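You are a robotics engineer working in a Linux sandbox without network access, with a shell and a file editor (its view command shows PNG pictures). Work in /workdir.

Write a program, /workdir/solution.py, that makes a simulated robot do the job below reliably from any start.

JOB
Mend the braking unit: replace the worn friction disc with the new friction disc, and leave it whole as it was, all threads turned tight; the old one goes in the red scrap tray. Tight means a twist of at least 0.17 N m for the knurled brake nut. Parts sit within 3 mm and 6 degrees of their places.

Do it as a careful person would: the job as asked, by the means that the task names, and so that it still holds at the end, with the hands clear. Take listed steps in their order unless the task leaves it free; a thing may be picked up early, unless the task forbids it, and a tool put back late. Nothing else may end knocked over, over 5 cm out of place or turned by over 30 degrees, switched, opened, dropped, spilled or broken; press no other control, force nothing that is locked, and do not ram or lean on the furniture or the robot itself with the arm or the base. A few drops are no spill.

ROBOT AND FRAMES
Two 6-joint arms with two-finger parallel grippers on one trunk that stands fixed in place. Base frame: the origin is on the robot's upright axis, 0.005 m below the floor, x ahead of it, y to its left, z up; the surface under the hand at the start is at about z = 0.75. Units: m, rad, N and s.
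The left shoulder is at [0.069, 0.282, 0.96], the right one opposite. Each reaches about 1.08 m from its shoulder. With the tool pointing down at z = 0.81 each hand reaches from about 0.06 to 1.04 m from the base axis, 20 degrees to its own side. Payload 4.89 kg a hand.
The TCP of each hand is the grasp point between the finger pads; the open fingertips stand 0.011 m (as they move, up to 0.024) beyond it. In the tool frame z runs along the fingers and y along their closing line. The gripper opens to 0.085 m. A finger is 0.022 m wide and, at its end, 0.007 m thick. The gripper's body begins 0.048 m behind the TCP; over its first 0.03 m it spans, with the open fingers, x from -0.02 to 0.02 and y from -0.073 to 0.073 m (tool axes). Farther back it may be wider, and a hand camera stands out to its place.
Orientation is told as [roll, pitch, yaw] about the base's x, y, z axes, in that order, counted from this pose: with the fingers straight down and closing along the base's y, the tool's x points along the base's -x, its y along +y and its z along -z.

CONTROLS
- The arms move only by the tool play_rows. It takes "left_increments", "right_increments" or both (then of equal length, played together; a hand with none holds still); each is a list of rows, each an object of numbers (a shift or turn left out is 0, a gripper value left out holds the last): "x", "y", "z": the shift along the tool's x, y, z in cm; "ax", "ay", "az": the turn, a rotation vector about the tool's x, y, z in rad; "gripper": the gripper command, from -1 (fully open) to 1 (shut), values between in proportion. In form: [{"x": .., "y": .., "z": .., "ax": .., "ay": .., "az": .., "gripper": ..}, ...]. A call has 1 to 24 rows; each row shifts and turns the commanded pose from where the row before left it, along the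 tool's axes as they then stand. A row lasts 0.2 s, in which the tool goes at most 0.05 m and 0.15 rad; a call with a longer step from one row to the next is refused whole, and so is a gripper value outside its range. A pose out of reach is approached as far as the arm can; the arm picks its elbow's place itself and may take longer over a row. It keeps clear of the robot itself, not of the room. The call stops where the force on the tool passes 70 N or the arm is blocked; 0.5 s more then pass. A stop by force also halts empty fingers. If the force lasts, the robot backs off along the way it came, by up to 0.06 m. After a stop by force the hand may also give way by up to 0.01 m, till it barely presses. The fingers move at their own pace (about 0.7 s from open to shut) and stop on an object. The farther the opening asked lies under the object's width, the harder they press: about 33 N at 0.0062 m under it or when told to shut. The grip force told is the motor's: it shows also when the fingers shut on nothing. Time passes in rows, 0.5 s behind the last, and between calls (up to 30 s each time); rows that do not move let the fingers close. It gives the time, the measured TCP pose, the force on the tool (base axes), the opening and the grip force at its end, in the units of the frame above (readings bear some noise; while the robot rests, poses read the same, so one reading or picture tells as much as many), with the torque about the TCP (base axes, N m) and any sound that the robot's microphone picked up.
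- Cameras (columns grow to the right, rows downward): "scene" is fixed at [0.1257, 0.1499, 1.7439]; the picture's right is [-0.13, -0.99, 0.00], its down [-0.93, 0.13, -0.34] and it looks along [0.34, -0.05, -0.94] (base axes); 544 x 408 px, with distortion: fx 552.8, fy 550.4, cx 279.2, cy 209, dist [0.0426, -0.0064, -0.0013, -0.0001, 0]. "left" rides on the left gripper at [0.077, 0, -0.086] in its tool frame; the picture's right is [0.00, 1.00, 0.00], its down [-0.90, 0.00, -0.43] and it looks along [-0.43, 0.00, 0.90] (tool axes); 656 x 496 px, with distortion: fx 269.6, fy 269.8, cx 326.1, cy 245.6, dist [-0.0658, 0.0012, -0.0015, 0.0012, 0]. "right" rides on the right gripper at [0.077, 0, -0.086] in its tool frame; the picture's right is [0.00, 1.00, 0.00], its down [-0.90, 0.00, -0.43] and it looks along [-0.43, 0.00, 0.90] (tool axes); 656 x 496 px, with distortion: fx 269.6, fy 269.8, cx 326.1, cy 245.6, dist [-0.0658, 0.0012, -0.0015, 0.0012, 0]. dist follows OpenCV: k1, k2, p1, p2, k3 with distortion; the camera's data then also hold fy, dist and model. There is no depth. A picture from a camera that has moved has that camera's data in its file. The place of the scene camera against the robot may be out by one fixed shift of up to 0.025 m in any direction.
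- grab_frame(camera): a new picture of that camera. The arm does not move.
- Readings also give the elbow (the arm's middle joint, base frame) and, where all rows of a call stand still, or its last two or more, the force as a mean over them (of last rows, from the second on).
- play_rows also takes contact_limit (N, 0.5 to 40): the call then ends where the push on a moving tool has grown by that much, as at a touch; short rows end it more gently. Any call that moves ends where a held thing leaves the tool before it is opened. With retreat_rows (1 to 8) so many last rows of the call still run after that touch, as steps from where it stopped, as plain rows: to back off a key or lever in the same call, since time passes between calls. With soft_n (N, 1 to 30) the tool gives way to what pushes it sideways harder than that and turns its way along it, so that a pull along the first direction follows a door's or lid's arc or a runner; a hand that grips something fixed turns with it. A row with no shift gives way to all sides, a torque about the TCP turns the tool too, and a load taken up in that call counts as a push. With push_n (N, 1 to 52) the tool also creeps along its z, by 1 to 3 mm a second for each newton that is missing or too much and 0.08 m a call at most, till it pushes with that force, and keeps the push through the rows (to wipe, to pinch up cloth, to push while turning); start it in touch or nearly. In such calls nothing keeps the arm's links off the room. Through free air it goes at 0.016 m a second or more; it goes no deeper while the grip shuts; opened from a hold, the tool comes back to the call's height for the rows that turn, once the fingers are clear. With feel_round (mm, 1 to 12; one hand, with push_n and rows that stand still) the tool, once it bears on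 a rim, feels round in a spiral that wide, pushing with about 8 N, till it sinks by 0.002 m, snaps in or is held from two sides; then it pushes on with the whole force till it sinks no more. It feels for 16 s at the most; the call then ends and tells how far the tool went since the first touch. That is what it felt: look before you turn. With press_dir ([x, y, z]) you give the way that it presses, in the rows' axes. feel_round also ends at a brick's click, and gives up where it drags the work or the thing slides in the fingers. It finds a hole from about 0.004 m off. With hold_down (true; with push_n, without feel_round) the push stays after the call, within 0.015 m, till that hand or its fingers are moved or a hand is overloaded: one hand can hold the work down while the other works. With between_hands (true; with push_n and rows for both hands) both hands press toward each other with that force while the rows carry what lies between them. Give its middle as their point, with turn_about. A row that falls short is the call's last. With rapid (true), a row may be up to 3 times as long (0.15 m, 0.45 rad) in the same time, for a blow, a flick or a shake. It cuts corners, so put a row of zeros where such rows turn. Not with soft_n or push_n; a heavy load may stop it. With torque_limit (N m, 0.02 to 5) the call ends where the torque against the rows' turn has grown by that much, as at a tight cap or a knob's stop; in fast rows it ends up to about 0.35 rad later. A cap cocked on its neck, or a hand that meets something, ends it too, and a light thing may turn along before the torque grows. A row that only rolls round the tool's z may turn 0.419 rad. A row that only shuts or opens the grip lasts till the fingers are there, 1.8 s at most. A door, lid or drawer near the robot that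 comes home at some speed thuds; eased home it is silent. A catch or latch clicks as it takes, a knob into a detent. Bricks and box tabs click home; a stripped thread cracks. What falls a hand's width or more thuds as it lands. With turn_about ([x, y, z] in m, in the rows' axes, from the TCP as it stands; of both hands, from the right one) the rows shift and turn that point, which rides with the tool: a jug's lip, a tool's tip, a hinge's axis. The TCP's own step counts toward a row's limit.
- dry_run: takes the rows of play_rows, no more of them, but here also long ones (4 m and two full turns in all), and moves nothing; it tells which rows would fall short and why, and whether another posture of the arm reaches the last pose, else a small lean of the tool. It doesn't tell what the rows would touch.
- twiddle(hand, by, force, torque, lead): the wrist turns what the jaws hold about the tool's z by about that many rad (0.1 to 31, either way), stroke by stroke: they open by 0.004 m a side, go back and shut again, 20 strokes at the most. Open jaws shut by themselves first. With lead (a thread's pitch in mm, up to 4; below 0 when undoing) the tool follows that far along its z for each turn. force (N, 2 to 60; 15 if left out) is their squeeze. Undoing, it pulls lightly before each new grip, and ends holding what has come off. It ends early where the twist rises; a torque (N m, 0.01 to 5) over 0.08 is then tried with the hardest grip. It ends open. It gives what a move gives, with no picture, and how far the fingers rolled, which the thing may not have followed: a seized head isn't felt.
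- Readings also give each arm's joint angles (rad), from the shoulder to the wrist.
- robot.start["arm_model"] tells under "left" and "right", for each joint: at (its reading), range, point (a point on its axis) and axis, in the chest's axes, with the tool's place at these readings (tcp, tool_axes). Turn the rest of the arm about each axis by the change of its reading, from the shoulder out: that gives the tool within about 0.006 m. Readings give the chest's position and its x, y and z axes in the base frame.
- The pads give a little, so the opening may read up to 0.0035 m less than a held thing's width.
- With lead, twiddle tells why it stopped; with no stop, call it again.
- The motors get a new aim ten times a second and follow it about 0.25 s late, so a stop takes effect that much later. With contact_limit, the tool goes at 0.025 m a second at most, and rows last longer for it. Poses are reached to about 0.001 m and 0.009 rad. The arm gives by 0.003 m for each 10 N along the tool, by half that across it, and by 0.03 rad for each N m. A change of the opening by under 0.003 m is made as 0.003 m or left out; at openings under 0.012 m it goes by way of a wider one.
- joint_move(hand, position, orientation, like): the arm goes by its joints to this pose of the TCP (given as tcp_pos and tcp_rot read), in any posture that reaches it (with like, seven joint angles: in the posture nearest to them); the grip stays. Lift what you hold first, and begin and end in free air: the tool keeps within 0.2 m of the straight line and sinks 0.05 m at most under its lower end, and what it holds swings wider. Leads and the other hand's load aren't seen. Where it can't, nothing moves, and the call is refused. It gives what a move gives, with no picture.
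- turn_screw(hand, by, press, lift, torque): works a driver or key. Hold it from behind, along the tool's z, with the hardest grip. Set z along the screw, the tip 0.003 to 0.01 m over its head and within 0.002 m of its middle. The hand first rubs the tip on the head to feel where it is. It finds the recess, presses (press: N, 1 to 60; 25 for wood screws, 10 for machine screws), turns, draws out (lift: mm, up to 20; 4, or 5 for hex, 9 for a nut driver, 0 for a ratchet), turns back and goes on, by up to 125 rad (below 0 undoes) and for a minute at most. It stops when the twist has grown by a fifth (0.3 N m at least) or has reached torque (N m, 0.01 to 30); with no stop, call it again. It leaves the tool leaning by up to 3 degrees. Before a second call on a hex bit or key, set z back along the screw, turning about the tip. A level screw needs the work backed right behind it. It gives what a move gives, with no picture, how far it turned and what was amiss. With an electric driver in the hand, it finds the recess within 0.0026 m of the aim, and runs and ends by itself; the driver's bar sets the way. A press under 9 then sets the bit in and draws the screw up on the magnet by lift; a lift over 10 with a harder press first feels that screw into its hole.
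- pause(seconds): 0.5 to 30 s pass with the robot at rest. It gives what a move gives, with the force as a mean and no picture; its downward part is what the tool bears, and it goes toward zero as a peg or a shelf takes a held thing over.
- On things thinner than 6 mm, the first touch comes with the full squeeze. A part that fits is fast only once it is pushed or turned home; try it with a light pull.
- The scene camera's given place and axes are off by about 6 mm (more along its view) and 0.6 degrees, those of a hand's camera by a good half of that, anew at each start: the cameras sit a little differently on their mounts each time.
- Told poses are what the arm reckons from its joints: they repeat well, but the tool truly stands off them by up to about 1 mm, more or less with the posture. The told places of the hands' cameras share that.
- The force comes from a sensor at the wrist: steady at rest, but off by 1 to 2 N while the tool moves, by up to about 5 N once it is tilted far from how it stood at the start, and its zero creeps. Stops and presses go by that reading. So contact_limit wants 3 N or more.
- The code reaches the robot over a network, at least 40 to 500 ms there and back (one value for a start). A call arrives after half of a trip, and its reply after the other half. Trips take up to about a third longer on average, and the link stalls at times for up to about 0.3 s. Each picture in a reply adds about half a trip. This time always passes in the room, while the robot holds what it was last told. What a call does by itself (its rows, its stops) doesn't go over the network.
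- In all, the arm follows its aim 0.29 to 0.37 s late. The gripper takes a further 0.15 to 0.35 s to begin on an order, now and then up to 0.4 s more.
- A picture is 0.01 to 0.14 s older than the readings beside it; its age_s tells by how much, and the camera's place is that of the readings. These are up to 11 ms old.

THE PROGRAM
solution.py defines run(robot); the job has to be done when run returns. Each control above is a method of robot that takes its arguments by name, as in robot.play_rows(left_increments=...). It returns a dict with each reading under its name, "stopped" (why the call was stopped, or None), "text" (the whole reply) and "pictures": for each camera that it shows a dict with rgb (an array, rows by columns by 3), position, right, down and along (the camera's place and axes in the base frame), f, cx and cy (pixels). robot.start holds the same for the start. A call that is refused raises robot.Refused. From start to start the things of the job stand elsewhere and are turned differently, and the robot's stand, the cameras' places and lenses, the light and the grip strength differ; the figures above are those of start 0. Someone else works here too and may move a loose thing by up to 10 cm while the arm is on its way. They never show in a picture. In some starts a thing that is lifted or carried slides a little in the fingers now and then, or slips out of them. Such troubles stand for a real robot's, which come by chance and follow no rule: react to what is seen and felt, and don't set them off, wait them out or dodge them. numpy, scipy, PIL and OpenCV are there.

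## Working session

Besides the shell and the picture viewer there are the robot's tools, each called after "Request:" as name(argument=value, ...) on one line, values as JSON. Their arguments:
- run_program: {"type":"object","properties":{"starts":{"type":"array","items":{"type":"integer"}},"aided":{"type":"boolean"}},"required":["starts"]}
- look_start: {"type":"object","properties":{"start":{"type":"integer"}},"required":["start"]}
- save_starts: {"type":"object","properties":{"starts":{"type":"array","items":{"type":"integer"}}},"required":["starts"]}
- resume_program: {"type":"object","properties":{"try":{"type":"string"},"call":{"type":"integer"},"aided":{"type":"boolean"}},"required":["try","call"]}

Start 0 reads:
clock: 0.0
left_tcp_pos: [0.5421, 0.3164, 1.1205]
left_tcp_rot: [0.0, 0.0, 0.002]
left_ft_force: [-0.2, 0.2, -0.2]
left_torque: [-0.04, -0.03, 0.0]
left_finger_gap: 0.0851
left_grasp_force: 0.1
left_joint angles: [-0.063, -0.038, 0.0, 1.667, 1.627, 1.571, -0.063]
left_elbow: [0.0441, 0.4118, 1.3849]
right_tcp_pos: [0.4684, -0.0747, 1.1379]
right_tcp_rot: [0.0, -0.002, 0.0]
right_ft_force: [0.1, -0.1, 0.0]
right_torque: [0.01, 0.02, 0.0]
right_finger_gap: 0.0851
right_grasp_force: 0.1
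right_joint angles: [0.449, 0.059, 0.0, 1.522, 1.583, 1.571, 0.449]
right_elbow: [0.0801, -0.4031, 1.3841]
chest position: [0.0001, 0.0, 0.9601]
chest axes: [[1.0, 0.0, 0.0], [0.0, 1.0, 0.0], [0.0, 0.0, 1.0]]
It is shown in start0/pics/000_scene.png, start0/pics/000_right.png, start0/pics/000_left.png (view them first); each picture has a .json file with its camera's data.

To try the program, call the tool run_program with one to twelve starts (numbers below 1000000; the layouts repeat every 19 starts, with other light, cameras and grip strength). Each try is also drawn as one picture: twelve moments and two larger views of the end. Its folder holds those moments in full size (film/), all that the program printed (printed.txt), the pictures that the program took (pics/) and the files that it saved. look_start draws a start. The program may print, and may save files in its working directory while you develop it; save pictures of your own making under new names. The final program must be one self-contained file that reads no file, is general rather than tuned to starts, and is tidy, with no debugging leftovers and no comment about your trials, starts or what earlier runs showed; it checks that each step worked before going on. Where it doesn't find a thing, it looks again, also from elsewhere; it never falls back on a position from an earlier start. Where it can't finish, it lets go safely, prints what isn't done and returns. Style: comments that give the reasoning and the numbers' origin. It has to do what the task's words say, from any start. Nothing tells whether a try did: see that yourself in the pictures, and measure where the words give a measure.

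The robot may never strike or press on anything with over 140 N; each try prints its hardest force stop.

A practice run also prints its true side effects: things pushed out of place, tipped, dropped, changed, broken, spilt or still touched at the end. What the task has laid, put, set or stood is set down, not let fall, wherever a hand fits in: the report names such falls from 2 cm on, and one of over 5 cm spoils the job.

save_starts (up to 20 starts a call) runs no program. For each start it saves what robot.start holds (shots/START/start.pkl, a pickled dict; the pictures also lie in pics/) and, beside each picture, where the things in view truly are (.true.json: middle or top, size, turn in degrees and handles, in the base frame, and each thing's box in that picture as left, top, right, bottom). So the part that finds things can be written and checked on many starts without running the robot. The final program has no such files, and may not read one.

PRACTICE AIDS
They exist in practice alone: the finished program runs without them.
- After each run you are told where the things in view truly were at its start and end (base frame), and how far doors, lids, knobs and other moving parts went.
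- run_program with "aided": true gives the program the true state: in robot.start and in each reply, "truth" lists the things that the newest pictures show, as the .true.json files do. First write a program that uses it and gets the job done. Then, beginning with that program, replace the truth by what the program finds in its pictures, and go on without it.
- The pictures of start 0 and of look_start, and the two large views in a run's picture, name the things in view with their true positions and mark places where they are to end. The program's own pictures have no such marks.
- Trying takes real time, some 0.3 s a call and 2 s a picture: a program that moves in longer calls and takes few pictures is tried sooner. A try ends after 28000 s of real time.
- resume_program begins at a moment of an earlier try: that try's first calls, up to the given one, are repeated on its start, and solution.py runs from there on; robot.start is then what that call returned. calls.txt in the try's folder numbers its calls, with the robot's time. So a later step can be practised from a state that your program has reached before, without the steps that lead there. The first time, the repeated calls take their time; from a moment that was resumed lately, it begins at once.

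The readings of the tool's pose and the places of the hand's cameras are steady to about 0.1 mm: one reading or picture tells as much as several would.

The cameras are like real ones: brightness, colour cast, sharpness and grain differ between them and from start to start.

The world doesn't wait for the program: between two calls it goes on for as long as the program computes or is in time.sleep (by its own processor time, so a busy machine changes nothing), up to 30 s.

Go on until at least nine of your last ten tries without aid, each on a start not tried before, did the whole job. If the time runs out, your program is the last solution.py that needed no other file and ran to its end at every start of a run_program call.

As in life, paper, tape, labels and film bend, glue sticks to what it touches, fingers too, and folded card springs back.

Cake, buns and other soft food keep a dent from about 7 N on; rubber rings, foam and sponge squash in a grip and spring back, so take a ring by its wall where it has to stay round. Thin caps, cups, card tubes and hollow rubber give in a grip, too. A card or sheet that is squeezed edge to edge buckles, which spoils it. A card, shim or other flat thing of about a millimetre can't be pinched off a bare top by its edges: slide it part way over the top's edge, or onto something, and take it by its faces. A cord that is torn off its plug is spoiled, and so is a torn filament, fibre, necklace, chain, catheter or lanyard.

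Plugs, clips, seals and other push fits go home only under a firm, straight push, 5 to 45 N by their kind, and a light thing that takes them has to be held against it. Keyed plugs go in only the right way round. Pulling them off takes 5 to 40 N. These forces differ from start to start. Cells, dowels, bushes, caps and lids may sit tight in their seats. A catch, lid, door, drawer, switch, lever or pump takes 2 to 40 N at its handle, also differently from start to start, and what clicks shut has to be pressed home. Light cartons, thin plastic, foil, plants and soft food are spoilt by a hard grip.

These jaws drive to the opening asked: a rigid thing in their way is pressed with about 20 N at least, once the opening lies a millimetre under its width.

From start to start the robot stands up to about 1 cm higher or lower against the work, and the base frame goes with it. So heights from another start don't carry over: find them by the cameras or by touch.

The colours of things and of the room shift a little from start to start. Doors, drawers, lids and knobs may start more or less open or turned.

```bash
cd /workdir; ls -laR . | head -50; cat start0/pics/*.json
```

```text
.:
total 16
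drwxr-xr-x  4 agent agent 4096 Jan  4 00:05 .
drwxr-xr-x 22 root  root  4096 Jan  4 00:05 ..
drwxr-xr-x  2 agent agent 4096 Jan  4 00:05 pics
drwxr-xr-x  3 agent agent 4096 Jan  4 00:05 start0

./pics:
total 8
drwxr-xr-x 2 agent agent 4096 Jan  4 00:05 .
drwxr-xr-x 4 agent agent 4096 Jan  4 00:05 ..

./start0:
total 12
drwxr-xr-x 3 agent agent 4096 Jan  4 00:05 .
drwxr-xr-x 4 agent agent 4096 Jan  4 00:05 ..
drwxr-xr-x 2 agent agent 4096 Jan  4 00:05 pics

./start0/pics:
total 1176
drwxr-xr-x 2 agent agent   4096 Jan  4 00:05 .
drwxr-xr-x 3 agent agent   4096 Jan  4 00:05 ..
-rw-r--r-- 1 agent agent    275 Jan  1  1970 000_left.json
-rw-r--r-- 1 agent agent 418898 Jan  1  1970 000_left.png
-rw-r--r-- 1 agent agent    275 Jan  1  1970 000_right.json
-rw-r--r-- 1 agent agent 491672 Jan  1  1970 000_right.png
-rw-r--r-- 1 agent agent    278 Jan  1  1970 000_scene.json
-rw-r--r-- 1 agent agent 264892 Jan  1  1970 000_scene.png
{"position": [0.4663, 0.3169, 1.2056], "right": [-0.001, 1.0, -0.0007], "down": [0.9035, 0.0012, 0.4286], "along": [0.4286, -0.0003, -0.9035], "f": 269.6, "cx": 326.1, "cy": 245.6, "fy": 269.8, "dist": [-0.0658, 0.0012, -0.0015, 0.0012, 0], "model": "radial", "age_s": 0.032}{"position": [0.3922, -0.0757, 1.2247], "right": [0.0001, 1.0, -0.0005], "down": [0.9026, 0.0001, 0.4305], "along": [0.4305, -0.0005, -0.9026], "f": 269.6, "cx": 326.1, "cy": 245.6, "fy": 269.8, "dist": [-0.0658, 0.0012, -0.0015, 0.0012, 0], "model": "radial", "age_s": 0.03}{"position": [0.1257, 0.1499, 1.7439], "right": [-0.1334, -0.9911, 0.0], "down": [-0.9311, 0.1253, -0.3426], "along": [0.3395, -0.0457, -0.9395], "f": 552.8, "cx": 279.2, "cy": 209.0, "fy": 550.4, "dist": [0.0426, -0.0064, -0.0013, -0.0001, 0], "model": "radial", "age_s": 0.07}
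```

View /workdir/start0/pics/000_scene.png

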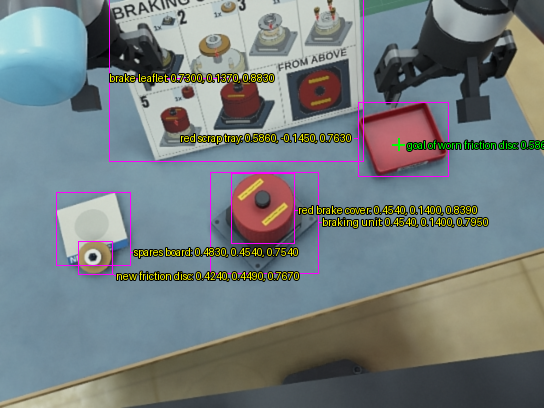

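View /workdir/start0/pics/000_right.png

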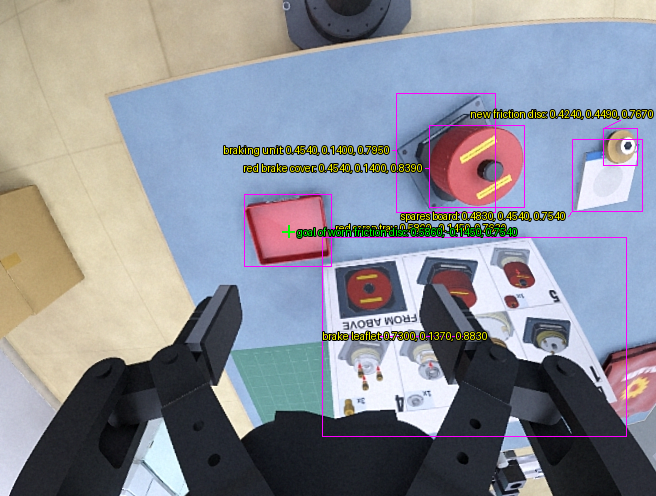

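View /workdir/start0/pics/000_left.png

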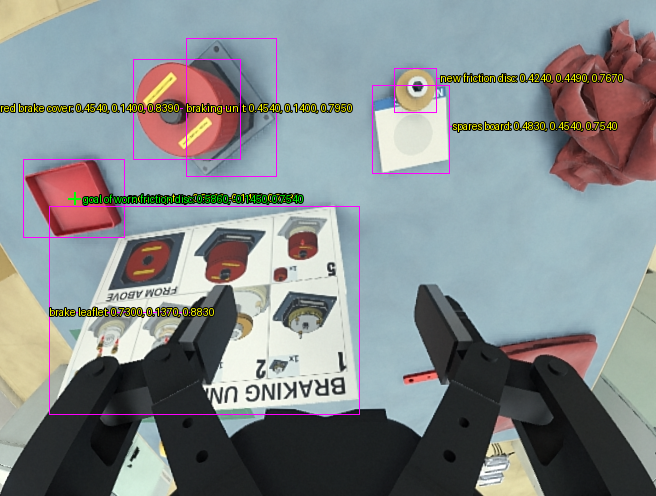

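Request:
save_starts(starts=[0,1,2,3,4,5,6,7,8,9,10,11,12,13,14,15,16,17,18])

```text
shots/0: start.pkl, pics/000_scene.true.json, pics/000_right.true.json, pics/000_left.true.json
shots/1: start.pkl, pics/000_scene.true.json, pics/000_right.true.json, pics/000_left.true.json
shots/2: start.pkl, pics/000_scene.true.json, pics/000_right.true.json, pics/000_left.true.json
shots/3: start.pkl, pics/000_scene.true.json, pics/000_right.true.json, pics/000_left.true.json
shots/4: start.pkl, pics/000_scene.true.json, pics/000_right.true.json, pics/000_left.true.json
shots/5: start.pkl, pics/000_scene.true.json, pics/000_right.true.json, pics/000_left.true.json
shots/6: start.pkl, pics/000_scene.true.json, pics/000_right.true.json, pics/000_left.true.json
shots/7: start.pkl, pics/000_scene.true.json, pics/000_right.true.json, pics/000_left.true.json
shots/8: start.pkl, pics/000_scene.true.json, pics/000_right.true.json, pics/000_left.true.json
shots/9: start.pkl, pics/000_scene.true.json, pics/000_right.true.json, pics/000_left.true.json
shots/10: start.pkl, pics/000_scene.true.json, pics/000_right.true.json, pics/000_left.true.json
shots/11: start.pkl, pics/000_scene.true.json, pics/000_right.true.json, pics/000_left.true.json
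shots/12: start.pkl, pics/000_scene.true.json, pics/000_right.true.json, pics/000_left.true.json
shots/13: start.pkl, pics/000_scene.true.json, pics/000_right.true.json, pics/000_left.true.json
shots/14: start.pkl, pics/000_scene.true.json, pics/000_right.true.json, pics/000_left.true.json
shots/15: start.pkl, pics/000_scene.true.json, pics/000_right.true.json, pics/000_left.true.json
shots/16: start.pkl, pics/000_scene.true.json, pics/000_right.true.json, pics/000_left.true.json
shots/17: start.pkl, pics/000_scene.true.json, pics/000_right.true.json, pics/000_left.true.json
shots/18: start.pkl, pics/000_scene.true.json, pics/000_right.true.json, pics/000_left.true.json
```

```bash
cd /workdir; ls -R shots | head -40; cat shots/0/pics/*scene*.true.json; nproc; free -g; python3 -c "import cv2,scipy,numpy;print(cv2.__version__,scipy.__version__,numpy.__version__)"; python3 --version
```

```text
shots:
0
1
10
11
12
13
14
15
16
17
18
2
3
4
5
6
7
8
9

shots/0:
pics
start.pkl

shots/0/pics:
000_left.json
000_left.png
000_left.true.json
000_right.json
000_right.png
000_right.true.json
000_scene.json
000_scene.png
000_scene.true.json

shots/1:
pics
start.pkl

{"time_s": 0.0, "things": [{"name": "braking unit", "centre": [0.454, 0.14, 0.795], "size": [0.15, 0.13, 0.09], "yaw": -55.0, "tilt": 0, "foot_top_z": [0.75, 0.84], "box": [210, 172, 318, 273]}, {"name": "new friction disc", "centre": [0.424, 0.449, 0.767], "size": [0.058, 0.058, 0.02], "yaw": 122.0, "tilt": 16, "foot_top_z": [0.748, 0.787], "box": [78, 241, 112, 274]}, {"name": "red brake cover", "centre": [0.454, 0.14, 0.839], "size": [0.105, 0.105, 0.092], "yaw": -55.0, "tilt": 0, "foot_top_z": [0.793, 0.885], "box": [231, 173, 294, 243]}, {"name": "red scrap tray", "top": [0.586, -0.145, 0.754], "size": [0.128, 0.108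], "yaw": -82.0}, {"name": "brake leaflet", "centre": [0.73, 0.137, 0.883], "size": [0.42, 0.193, 0.265], "yaw": -82.0, "tilt": 0, "foot_top_z": [0.75, 1.015], "box": [109, -2, 363, 161]}, {"name": "spares board", "centre": [0.483, 0.454, 0.754], "size": [0.11, 0.11, 0.008], "yaw": -78.0, "tilt": 0, "foot_top_z": [0.75, 0.758], "box": [56, 192, 130, 265]}, {"name": "red scrap tray", "centre": [0.586, -0.145, 0.763], "size": [0.14, 0.12, 0.025], "yaw": -82.0, "tilt": 0, "foot_top_z": [0.75, 0.775], "box": [358, 102, 448, 176]}]}2
               total        used        free      shared  buff/cache   available
Mem:               3           0           3           0           0           3
Swap:              0           0           0
4.12.0 1.16.1 2.3.5
Python 3.13.15
```

```bash
cd /workdir; mkdir -p tmp; cat > tmp/m.py <<'E'
import cv2,numpy as np,json,pickle
ims=[cv2.imread(f'shots/{i}/pics/000_scene.png') for i in range(19)]
for i,im in enumerate(ims): cv2.putText(im,str(i),(5,400),0,1,(0,255,255),2)
print([im.shape for im in ims])
ims=[cv2.resize(i,(544,408)) for i in ims]
ims+= [ims[0]*0]*(24-19)
for k in range(2):
    cv2.imwrite(f'tmp/sc{k}.png',np.vstack([np.hstack(ims[k*12+r*3:k*12+r*3+3]) for r in range(4 if k==0 else 3)]))
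for i in range(19):
    d={}
    for c in ['scene','left','right']:
        for t in json.load(open(f'shots/{i}/pics/000_{c}.true.json'))['things']:
            if 'centre' in t: d[t['name']]=t
    print(i)
    for n,t in sorted(d.items()): print('   ',n,t['centre'],t['size'],t['yaw'],t['tilt'],t['foot_top_z'])
s=pickle.load(open('shots/0/start.pkl','rb'))
for k,v in s.items():
    if k!='pictures': print(k,':',v)
print({k:v for k,v in s['pictures']['left'].items() if k!='rgb'})
E
python3 tmp/m.py
```

```text
[(408, 544, 3), (408, 544, 3), (408, 544, 3), (408, 544, 3), (408, 544, 3), (408, 544, 3), (408, 544, 3), (408, 544, 3), (408, 544, 3), (408, 544, 3), (408, 544, 3), (408, 544, 3), (408, 544, 3), (408, 544, 3), (408, 544, 3), (408, 544, 3), (408, 544, 3), (408, 544, 3), (408, 544, 3)]
0
    brake leaflet [0.73, 0.137, 0.883] [0.42, 0.193, 0.265] -82.0 0 [0.75, 1.015]
    braking unit [0.454, 0.14, 0.795] [0.15, 0.13, 0.09] -55.0 0 [0.75, 0.84]
    new friction disc [0.424, 0.449, 0.767] [0.058, 0.058, 0.02] 122.0 16 [0.748, 0.787]
    red brake cover [0.454, 0.14, 0.839] [0.105, 0.105, 0.092] -55.0 0 [0.793, 0.885]
    red scrap tray [0.586, -0.145, 0.763] [0.14, 0.12, 0.025] -82.0 0 [0.75, 0.775]
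    spares board [0.483, 0.454, 0.754] [0.11, 0.11, 0.008] -78.0 0 [0.75, 0.758]
1
    brake leaflet [0.7, 0.357, 0.875] [0.42, 0.193, 0.265] -84.0 0 [0.743, 1.008]
    braking unit [0.401, 0.357, 0.788] [0.15, 0.13, 0.09] -40.0 0 [0.743, 0.833]
    new friction disc [0.441, 0.567, 0.761] [0.058, 0.058, 0.02] 0.0 0 [0.751, 0.771]
    red brake cover [0.401, 0.357, 0.832] [0.105, 0.105, 0.092] -40.0 0 [0.786, 0.878]
    red scrap tray [0.565, -0.04, 0.755] [0.14, 0.12, 0.025] -60.0 0 [0.743, 0.768]
    spares board [0.467, 0.561, 0.747] [0.11, 0.11, 0.008] -85.0 0 [0.743, 0.751]
2
    braking unit [0.666, 0.091, 0.799] [0.15, 0.13, 0.09] -99.0 0 [0.754, 0.844]
    new friction disc [0.863, 0.327, 0.772] [0.058, 0.058, 0.02] 60.0 0 [0.762, 0.782]
    red brake cover [0.666, 0.091, 0.843] [0.105, 0.105, 0.092] -99.0 0 [0.797, 0.889]
    red scrap tray [0.602, -0.14, 0.767] [0.14, 0.12, 0.025] -113.0 0 [0.754, 0.779]
3
    braking unit [0.732, 0.141, 0.787] [0.15, 0.13, 0.09] -111.0 0 [0.742, 0.832]
    new friction disc [0.829, 0.314, 0.759] [0.058, 0.058, 0.02] -147.0 14 [0.74, 0.778]
    red brake cover [0.732, 0.141, 0.831] [0.105, 0.105, 0.092] -111.0 0 [0.785, 0.877]
    red scrap tray [0.617, -0.187, 0.754] [0.14, 0.12, 0.025] -124.0 0 [0.742, 0.767]
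4
    brake leaflet [0.712, 0.014, 0.884] [0.42, 0.193, 0.265] -88.0 0 [0.751, 1.016]
    braking unit [0.441, 0.107, 0.796] [0.15, 0.13, 0.09] -166.0 0 [0.751, 0.841]
    new friction disc [0.568, 0.371, 0.767] [0.058, 0.058, 0.02] 80.0 13 [0.75, 0.784]
    red brake cover [0.441, 0.107, 0.84] [0.105, 0.105, 0.092] -166.0 0 [0.794, 0.886]
    red scrap tray [0.541, -0.203, 0.763] [0.14, 0.12, 0.025] -91.0 0 [0.751, 0.776]
    spares board [0.503, 0.336, 0.755] [0.11, 0.11, 0.008] -91.0 0 [0.751, 0.759]
5
    brake leaflet [0.745, -0.118, 0.875] [0.42, 0.193, 0.265] -100.0 0 [0.742, 1.007]
    braking unit [0.47, 0.04, 0.787] [0.15, 0.13, 0.09] -88.0 0 [0.742, 0.832]
    new friction disc [0.582, 0.281, 0.76] [0.058, 0.058, 0.02] 131.0 0 [0.75, 0.77]
    red brake cover [0.47, 0.04, 0.831] [0.105, 0.105, 0.092] -88.0 0 [0.785, 0.877]
    red scrap tray [0.537, -0.295, 0.755] [0.14, 0.12, 0.025] -99.0 0 [0.742, 0.767]
    spares board [0.603, 0.318, 0.746] [0.11, 0.11, 0.008] -119.0 0 [0.742, 0.75]
6
    brake leaflet [0.867, -0.148, 0.874] [0.42, 0.193, 0.265] -121.0 0 [0.741, 1.007]
    braking unit [0.735, 0.148, 0.786] [0.15, 0.13, 0.09] -158.0 0 [0.741, 0.831]
    new friction disc [0.732, 0.4, 0.751] [0.058, 0.058, 0.02] -155.0 0 [0.741, 0.761]
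    red brake cover [0.735, 0.148, 0.83] [0.105, 0.105, 0.092] -158.0 0 [0.784, 0.876]
    red scrap tray [0.635, -0.174, 0.754] [0.14, 0.12, 0.025] -120.0 0 [0.741, 0.766]
    spares board [0.836, 0.312, 0.745] [0.11, 0.11, 0.008] -106.0 0 [0.741, 0.749]
7
    brake leaflet [0.723, 0.16, 0.882] [0.42, 0.193, 0.265] -96.0 0 [0.75, 1.015]
    braking unit [0.47, 0.11, 0.795] [0.15, 0.13, 0.09] -124.0 0 [0.75, 0.84]
    new friction disc [0.53, 0.404, 0.767] [0.058, 0.058, 0.02] 25.0 16 [0.748, 0.786]
    red brake cover [0.47, 0.11, 0.839] [0.105, 0.105, 0.092] -124.0 0 [0.793, 0.885]
    red scrap tray [0.532, -0.15, 0.762] [0.14, 0.12, 0.025] -89.0 0 [0.75, 0.775]
    spares board [0.519, 0.462, 0.754] [0.11, 0.11, 0.008] -76.0 0 [0.75, 0.758]
8
    braking unit [0.898, 0.172, 0.792] [0.15, 0.13, 0.09] 165.0 0 [0.747, 0.837]
    new friction disc [1.108, 0.232, 0.765] [0.058, 0.058, 0.02] -2.0 0 [0.755, 0.775]
    red brake cover [0.898, 0.172, 0.836] [0.105, 0.105, 0.092] 165.0 0 [0.79, 0.882]
    red scrap tray [0.737, -0.184, 0.759] [0.14, 0.12, 0.025] -140.0 0 [0.747, 0.772]
9
    braking unit [0.719, 0.079, 0.796] [0.15, 0.13, 0.09] -129.0 0 [0.751, 0.841]
    new friction disc [0.75, 0.492, 0.769] [0.058, 0.058, 0.02] 56.0 0 [0.759, 0.779]
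    red brake cover [0.719, 0.079, 0.84] [0.105, 0.105, 0.092] -129.0 0 [0.794, 0.886]
    spares board [0.765, 0.458, 0.755] [0.11, 0.11, 0.008] -112.0 0 [0.751, 0.759]
10
    brake leaflet [0.754, 0.087, 0.881] [0.42, 0.193, 0.265] -92.0 0 [0.748, 1.014]
    braking unit [0.399, 0.305, 0.793] [0.15, 0.13, 0.09] -102.0 0 [0.748, 0.838]
    new friction disc [0.512, 0.495, 0.766] [0.058, 0.058, 0.02] -22.0 0 [0.756, 0.776]
    red brake cover [0.399, 0.305, 0.837] [0.105, 0.105, 0.092] -102.0 0 [0.791, 0.883]
    red scrap tray [0.568, -0.11, 0.761] [0.14, 0.12, 0.025] -91.0 0 [0.748, 0.773]
    spares board [0.528, 0.47, 0.752] [0.11, 0.11, 0.008] -103.0 0 [0.748, 0.756]
11
    braking unit [0.673, 0.13, 0.78] [0.15, 0.13, 0.09] -139.0 0 [0.735, 0.825]
    new friction disc [0.788, 0.408, 0.753] [0.058, 0.058, 0.02] -119.0 0 [0.743, 0.763]
    red brake cover [0.673, 0.13, 0.824] [0.105, 0.105, 0.092] -139.0 0 [0.778, 0.87]
    red scrap tray [0.794, -0.17, 0.748] [0.14, 0.12, 0.025] -74.0 0 [0.735, 0.76]
    spares board [0.798, 0.443, 0.739] [0.11, 0.11, 0.008] -100.0 0 [0.735, 0.743]
12
    braking unit [0.833, 0.14, 0.785] [0.15, 0.13, 0.09] -47.0 0 [0.74, 0.83]
    new friction disc [0.932, 0.484, 0.758] [0.058, 0.058, 0.02] 65.0 0 [0.748, 0.768]
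    red brake cover [0.833, 0.14, 0.829] [0.105, 0.105, 0.092] -47.0 0 [0.783, 0.875]
13
    braking unit [0.671, 0.086, 0.782] [0.15, 0.13, 0.09] -136.0 0 [0.737, 0.827]
    new friction disc [0.97, 0.362, 0.755] [0.058, 0.058, 0.02] -77.0 0 [0.745, 0.765]
    red brake cover [0.671, 0.086, 0.826] [0.105, 0.105, 0.092] -136.0 0 [0.78, 0.872]
    red scrap tray [0.631, -0.134, 0.75] [0.14, 0.12, 0.025] -135.0 0 [0.737, 0.762]
14
    brake leaflet [0.885, 0.108, 0.887] [0.42, 0.193, 0.265] -86.0 0 [0.754, 1.019]
    braking unit [0.633, 0.184, 0.799] [0.15, 0.13, 0.09] -135.0 0 [0.754, 0.844]
    new friction disc [0.628, 0.355, 0.772] [0.058, 0.058, 0.02] 126.0 0 [0.762, 0.782]
    red brake cover [0.633, 0.184, 0.843] [0.105, 0.105, 0.092] -135.0 0 [0.797, 0.889]
    red scrap tray [0.719, -0.223, 0.766] [0.14, 0.12, 0.025] -108.0 0 [0.754, 0.779]
    spares board [0.624, 0.391, 0.758] [0.11, 0.11, 0.008] -75.0 0 [0.754, 0.762]
15
    braking unit [0.643, 0.119, 0.787] [0.15, 0.13, 0.09] -126.0 0 [0.742, 0.832]
    new friction disc [0.845, 0.34, 0.759] [0.058, 0.058, 0.02] 127.0 15 [0.739, 0.78]
    red brake cover [0.643, 0.119, 0.831] [0.105, 0.105, 0.092] -126.0 0 [0.785, 0.877]
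    red scrap tray [0.674, -0.156, 0.754] [0.14, 0.12, 0.025] -109.0 0 [0.742, 0.767]
16
    brake leaflet [0.842, 0.117, 0.881] [0.42, 0.193, 0.265] -96.0 0 [0.748, 1.013]
    braking unit [0.493, 0.166, 0.793] [0.15, 0.13, 0.09] -99.0 0 [0.748, 0.838]
    new friction disc [0.751, 0.409, 0.764] [0.058, 0.058, 0.02] -92.0 13 [0.747, 0.781]
    red brake cover [0.493, 0.166, 0.837] [0.105, 0.105, 0.092] -99.0 0 [0.791, 0.883]
    red scrap tray [0.59, -0.19, 0.76] [0.14, 0.12, 0.025] -106.0 0 [0.748, 0.773]
    spares board [0.687, 0.413, 0.752] [0.11, 0.11, 0.008] -101.0 0 [0.748, 0.756]
17
    brake leaflet [0.697, 0.158, 0.887] [0.42, 0.193, 0.265] -96.0 0 [0.754, 1.019]
    braking unit [0.374, 0.056, 0.799] [0.15, 0.13, 0.09] -75.0 0 [0.754, 0.844]
    new friction disc [0.436, 0.394, 0.772] [0.058, 0.058, 0.02] -175.0 0 [0.762, 0.782]
    red brake cover [0.374, 0.056, 0.843] [0.105, 0.105, 0.092] -75.0 0 [0.797, 0.889]
    red scrap tray [0.534, -0.205, 0.766] [0.14, 0.12, 0.025] -93.0 0 [0.754, 0.779]
    spares board [0.488, 0.382, 0.758] [0.11, 0.11, 0.008] -107.0 0 [0.754, 0.762]
18
    brake leaflet [0.942, -0.172, 0.878] [0.42, 0.193, 0.265] -142.0 0 [0.746, 1.011]
    braking unit [0.885, 0.162, 0.791] [0.15, 0.13, 0.09] -120.0 0 [0.746, 0.836]
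    new friction disc [1.066, 0.261, 0.764] [0.058, 0.058, 0.02] 124.0 0 [0.754, 0.774]
    red brake cover [0.885, 0.162, 0.835] [0.105, 0.105, 0.092] -120.0 0 [0.789, 0.881]
    red scrap tray [0.615, -0.197, 0.758] [0.14, 0.12, 0.025] -145.0 0 [0.746, 0.771]
stopped : None
text : clock: 0.0
left_tcp_pos: [0.5421, 0.3164, 1.1205]
left_tcp_rot: [0.0, 0.0, 0.002]
left_ft_force: [-0.2, 0.2, -0.2]
left_torque: [-0.04, -0.03, 0.0]
left_finger_gap: 0.0851
left_grasp_force: 0.1
left_joint angles: [-0.063, -0.038, 0.0, 1.667, 1.627, 1.571, -0.063]
left_elbow: [0.0441, 0.4118, 1.3849]
right_tcp_pos: [0.4684, -0.0747, 1.1379]
right_tcp_rot: [0.0, -0.002, 0.0]
right_ft_force: [0.1, -0.1, 0.0]
right_torque: [0.01, 0.02, 0.0]
right_finger_gap: 0.0851
right_grasp_force: 0.1
right_joint angles: [0.449, 0.059, 0.0, 1.522, 1.583, 1.571, 0.449]
right_elbow: [0.0801, -0.4031, 1.3841]
chest position: [0.0001, 0.0, 0.9601]
chest axes: [[1.0, 0.0, 0.0], [0.0, 1.0, 0.0], [0.0, 0.0, 1.0]]
clock : 0.0
left_tcp_pos : [0.5421, 0.3164, 1.1205]
left_tcp_rot : [0.0, 0.0, 0.002]
left_ft_force : [-0.2, 0.2, -0.2]
left_torque : [-0.04, -0.03, 0.0]
left_finger_gap : 0.0851
left_grasp_force : 0.1
left_joint angles : [-0.063, -0.038, 0.0, 1.667, 1.627, 1.571, -0.063]
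left_elbow : [0.0441, 0.4118, 1.3849]
right_tcp_pos : [0.4684, -0.0747, 1.1379]
right_tcp_rot : [0.0, -0.002, 0.0]
right_ft_force : [0.1, -0.1, 0.0]
right_torque : [0.01, 0.02, 0.0]
right_finger_gap : 0.0851
right_grasp_force : 0.1
right_joint angles : [0.449, 0.059, 0.0, 1.522, 1.583, 1.571, 0.449]
right_elbow : [0.0801, -0.4031, 1.3841]
chest position : [0.0001, 0.0, 0.9601]
chest axes : [[1.0, 0.0, 0.0], [0.0, 1.0, 0.0], [0.0, 0.0, 1.0]]
arm_model : {'left': {'at': [-0.06353, -0.03927, 0.00017, 1.66661, 1.62665, 1.57045, -0.06248], 'range': [[-2.96706, 2.96706], [-1.65806, 1.95477], [0.0, 0.0], [0.03491, 2.86234], [-1.15192, 4.76475], [-2.96706, 2.96706], [-3.05433, 3.05433]], 'point': [[0.06, 0.42, 0.0], [0.0688, 0.2823, 0.0], [0.0688, 0.2823, 0.0], [0.0438, 0.412, 0.4247], [0.4344, 0.4368, 0.4025], [0.4425, 0.3101, 0.4025], [0.5422, 0.3164, 0.3024]], 'axis': [[0.0, 0.0, -1.0], [-0.0635, 0.998, 0.0], [0.0, 0.0, 0.0], [-0.0635, 0.998, 0.0], [0.0635, -0.998, 0.0], [0.998, 0.0635, -0.0008], [0.0008, 0.0003, 1.0]], 'slides': [False, False, False, False, False, False, False], 'tcp': [0.5421, 0.3163, 0.1603], 'tool_axes': [[-1.0, -0.001, 0.0008], [-0.001, 1.0, -0.0003], [-0.0008, -0.0003, -1.0]]}, 'right': {'at': [0.44872, 0.06021, 0.0, 1.52175, 1.58301, 1.57115, 0.44855], 'range': [[-2.96706, 2.96706], [-1.65806, 1.95477], [0.0, 0.0], [0.03491, 2.86234], [-1.15192, 4.76475], [-2.96706, 2.96706], [-3.05433, 3.05433]], 'point': [[0.06, -0.42, 0.0], [0.0001, -0.2957, 0.0], [0.0001, -0.2957, 0.0], [0.08, -0.4026, 0.4242], [0.4331, -0.2326, 0.4199], [0.3781, -0.1181, 0.4199], [0.4683, -0.0747, 0.32]], 'axis': [[0.0, 0.0, 1.0], [-0.4338, 0.901, 0.0], [0.0, 0.0, 0.0], [-0.4338, 0.901, 0.0], [0.4338, -0.901, 0.0], [-0.901, -0.4338, -0.001], [0.0011, 0.0001, -1.0]], 'slides': [False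, False, False, False, False, False, False], 'tcp': [0.4684, -0.0747, 0.1779], 'tool_axes': [[-1.0, -0.0002, -0.0011], [-0.0002, 1.0, 0.0001], [0.0011, 0.0001, -1.0]]}}
{'position': array([0.4663, 0.3169, 1.2056]), 'right': array([-1.e-03,  1.e+00, -7.e-04]), 'down': array([0.9035, 0.0012, 0.4286]), 'along': array([ 4.286e-01, -3.000e-04, -9.035e-01]), 'f': 269.6, 'cx': 326.1, 'cy': 245.6, 'fy': 269.8, 'dist': array([-0.0658,  0.0012, -0.0015,  0.0012,  0.    ]), 'model': 'radial', 'age_s': 0.032}
```

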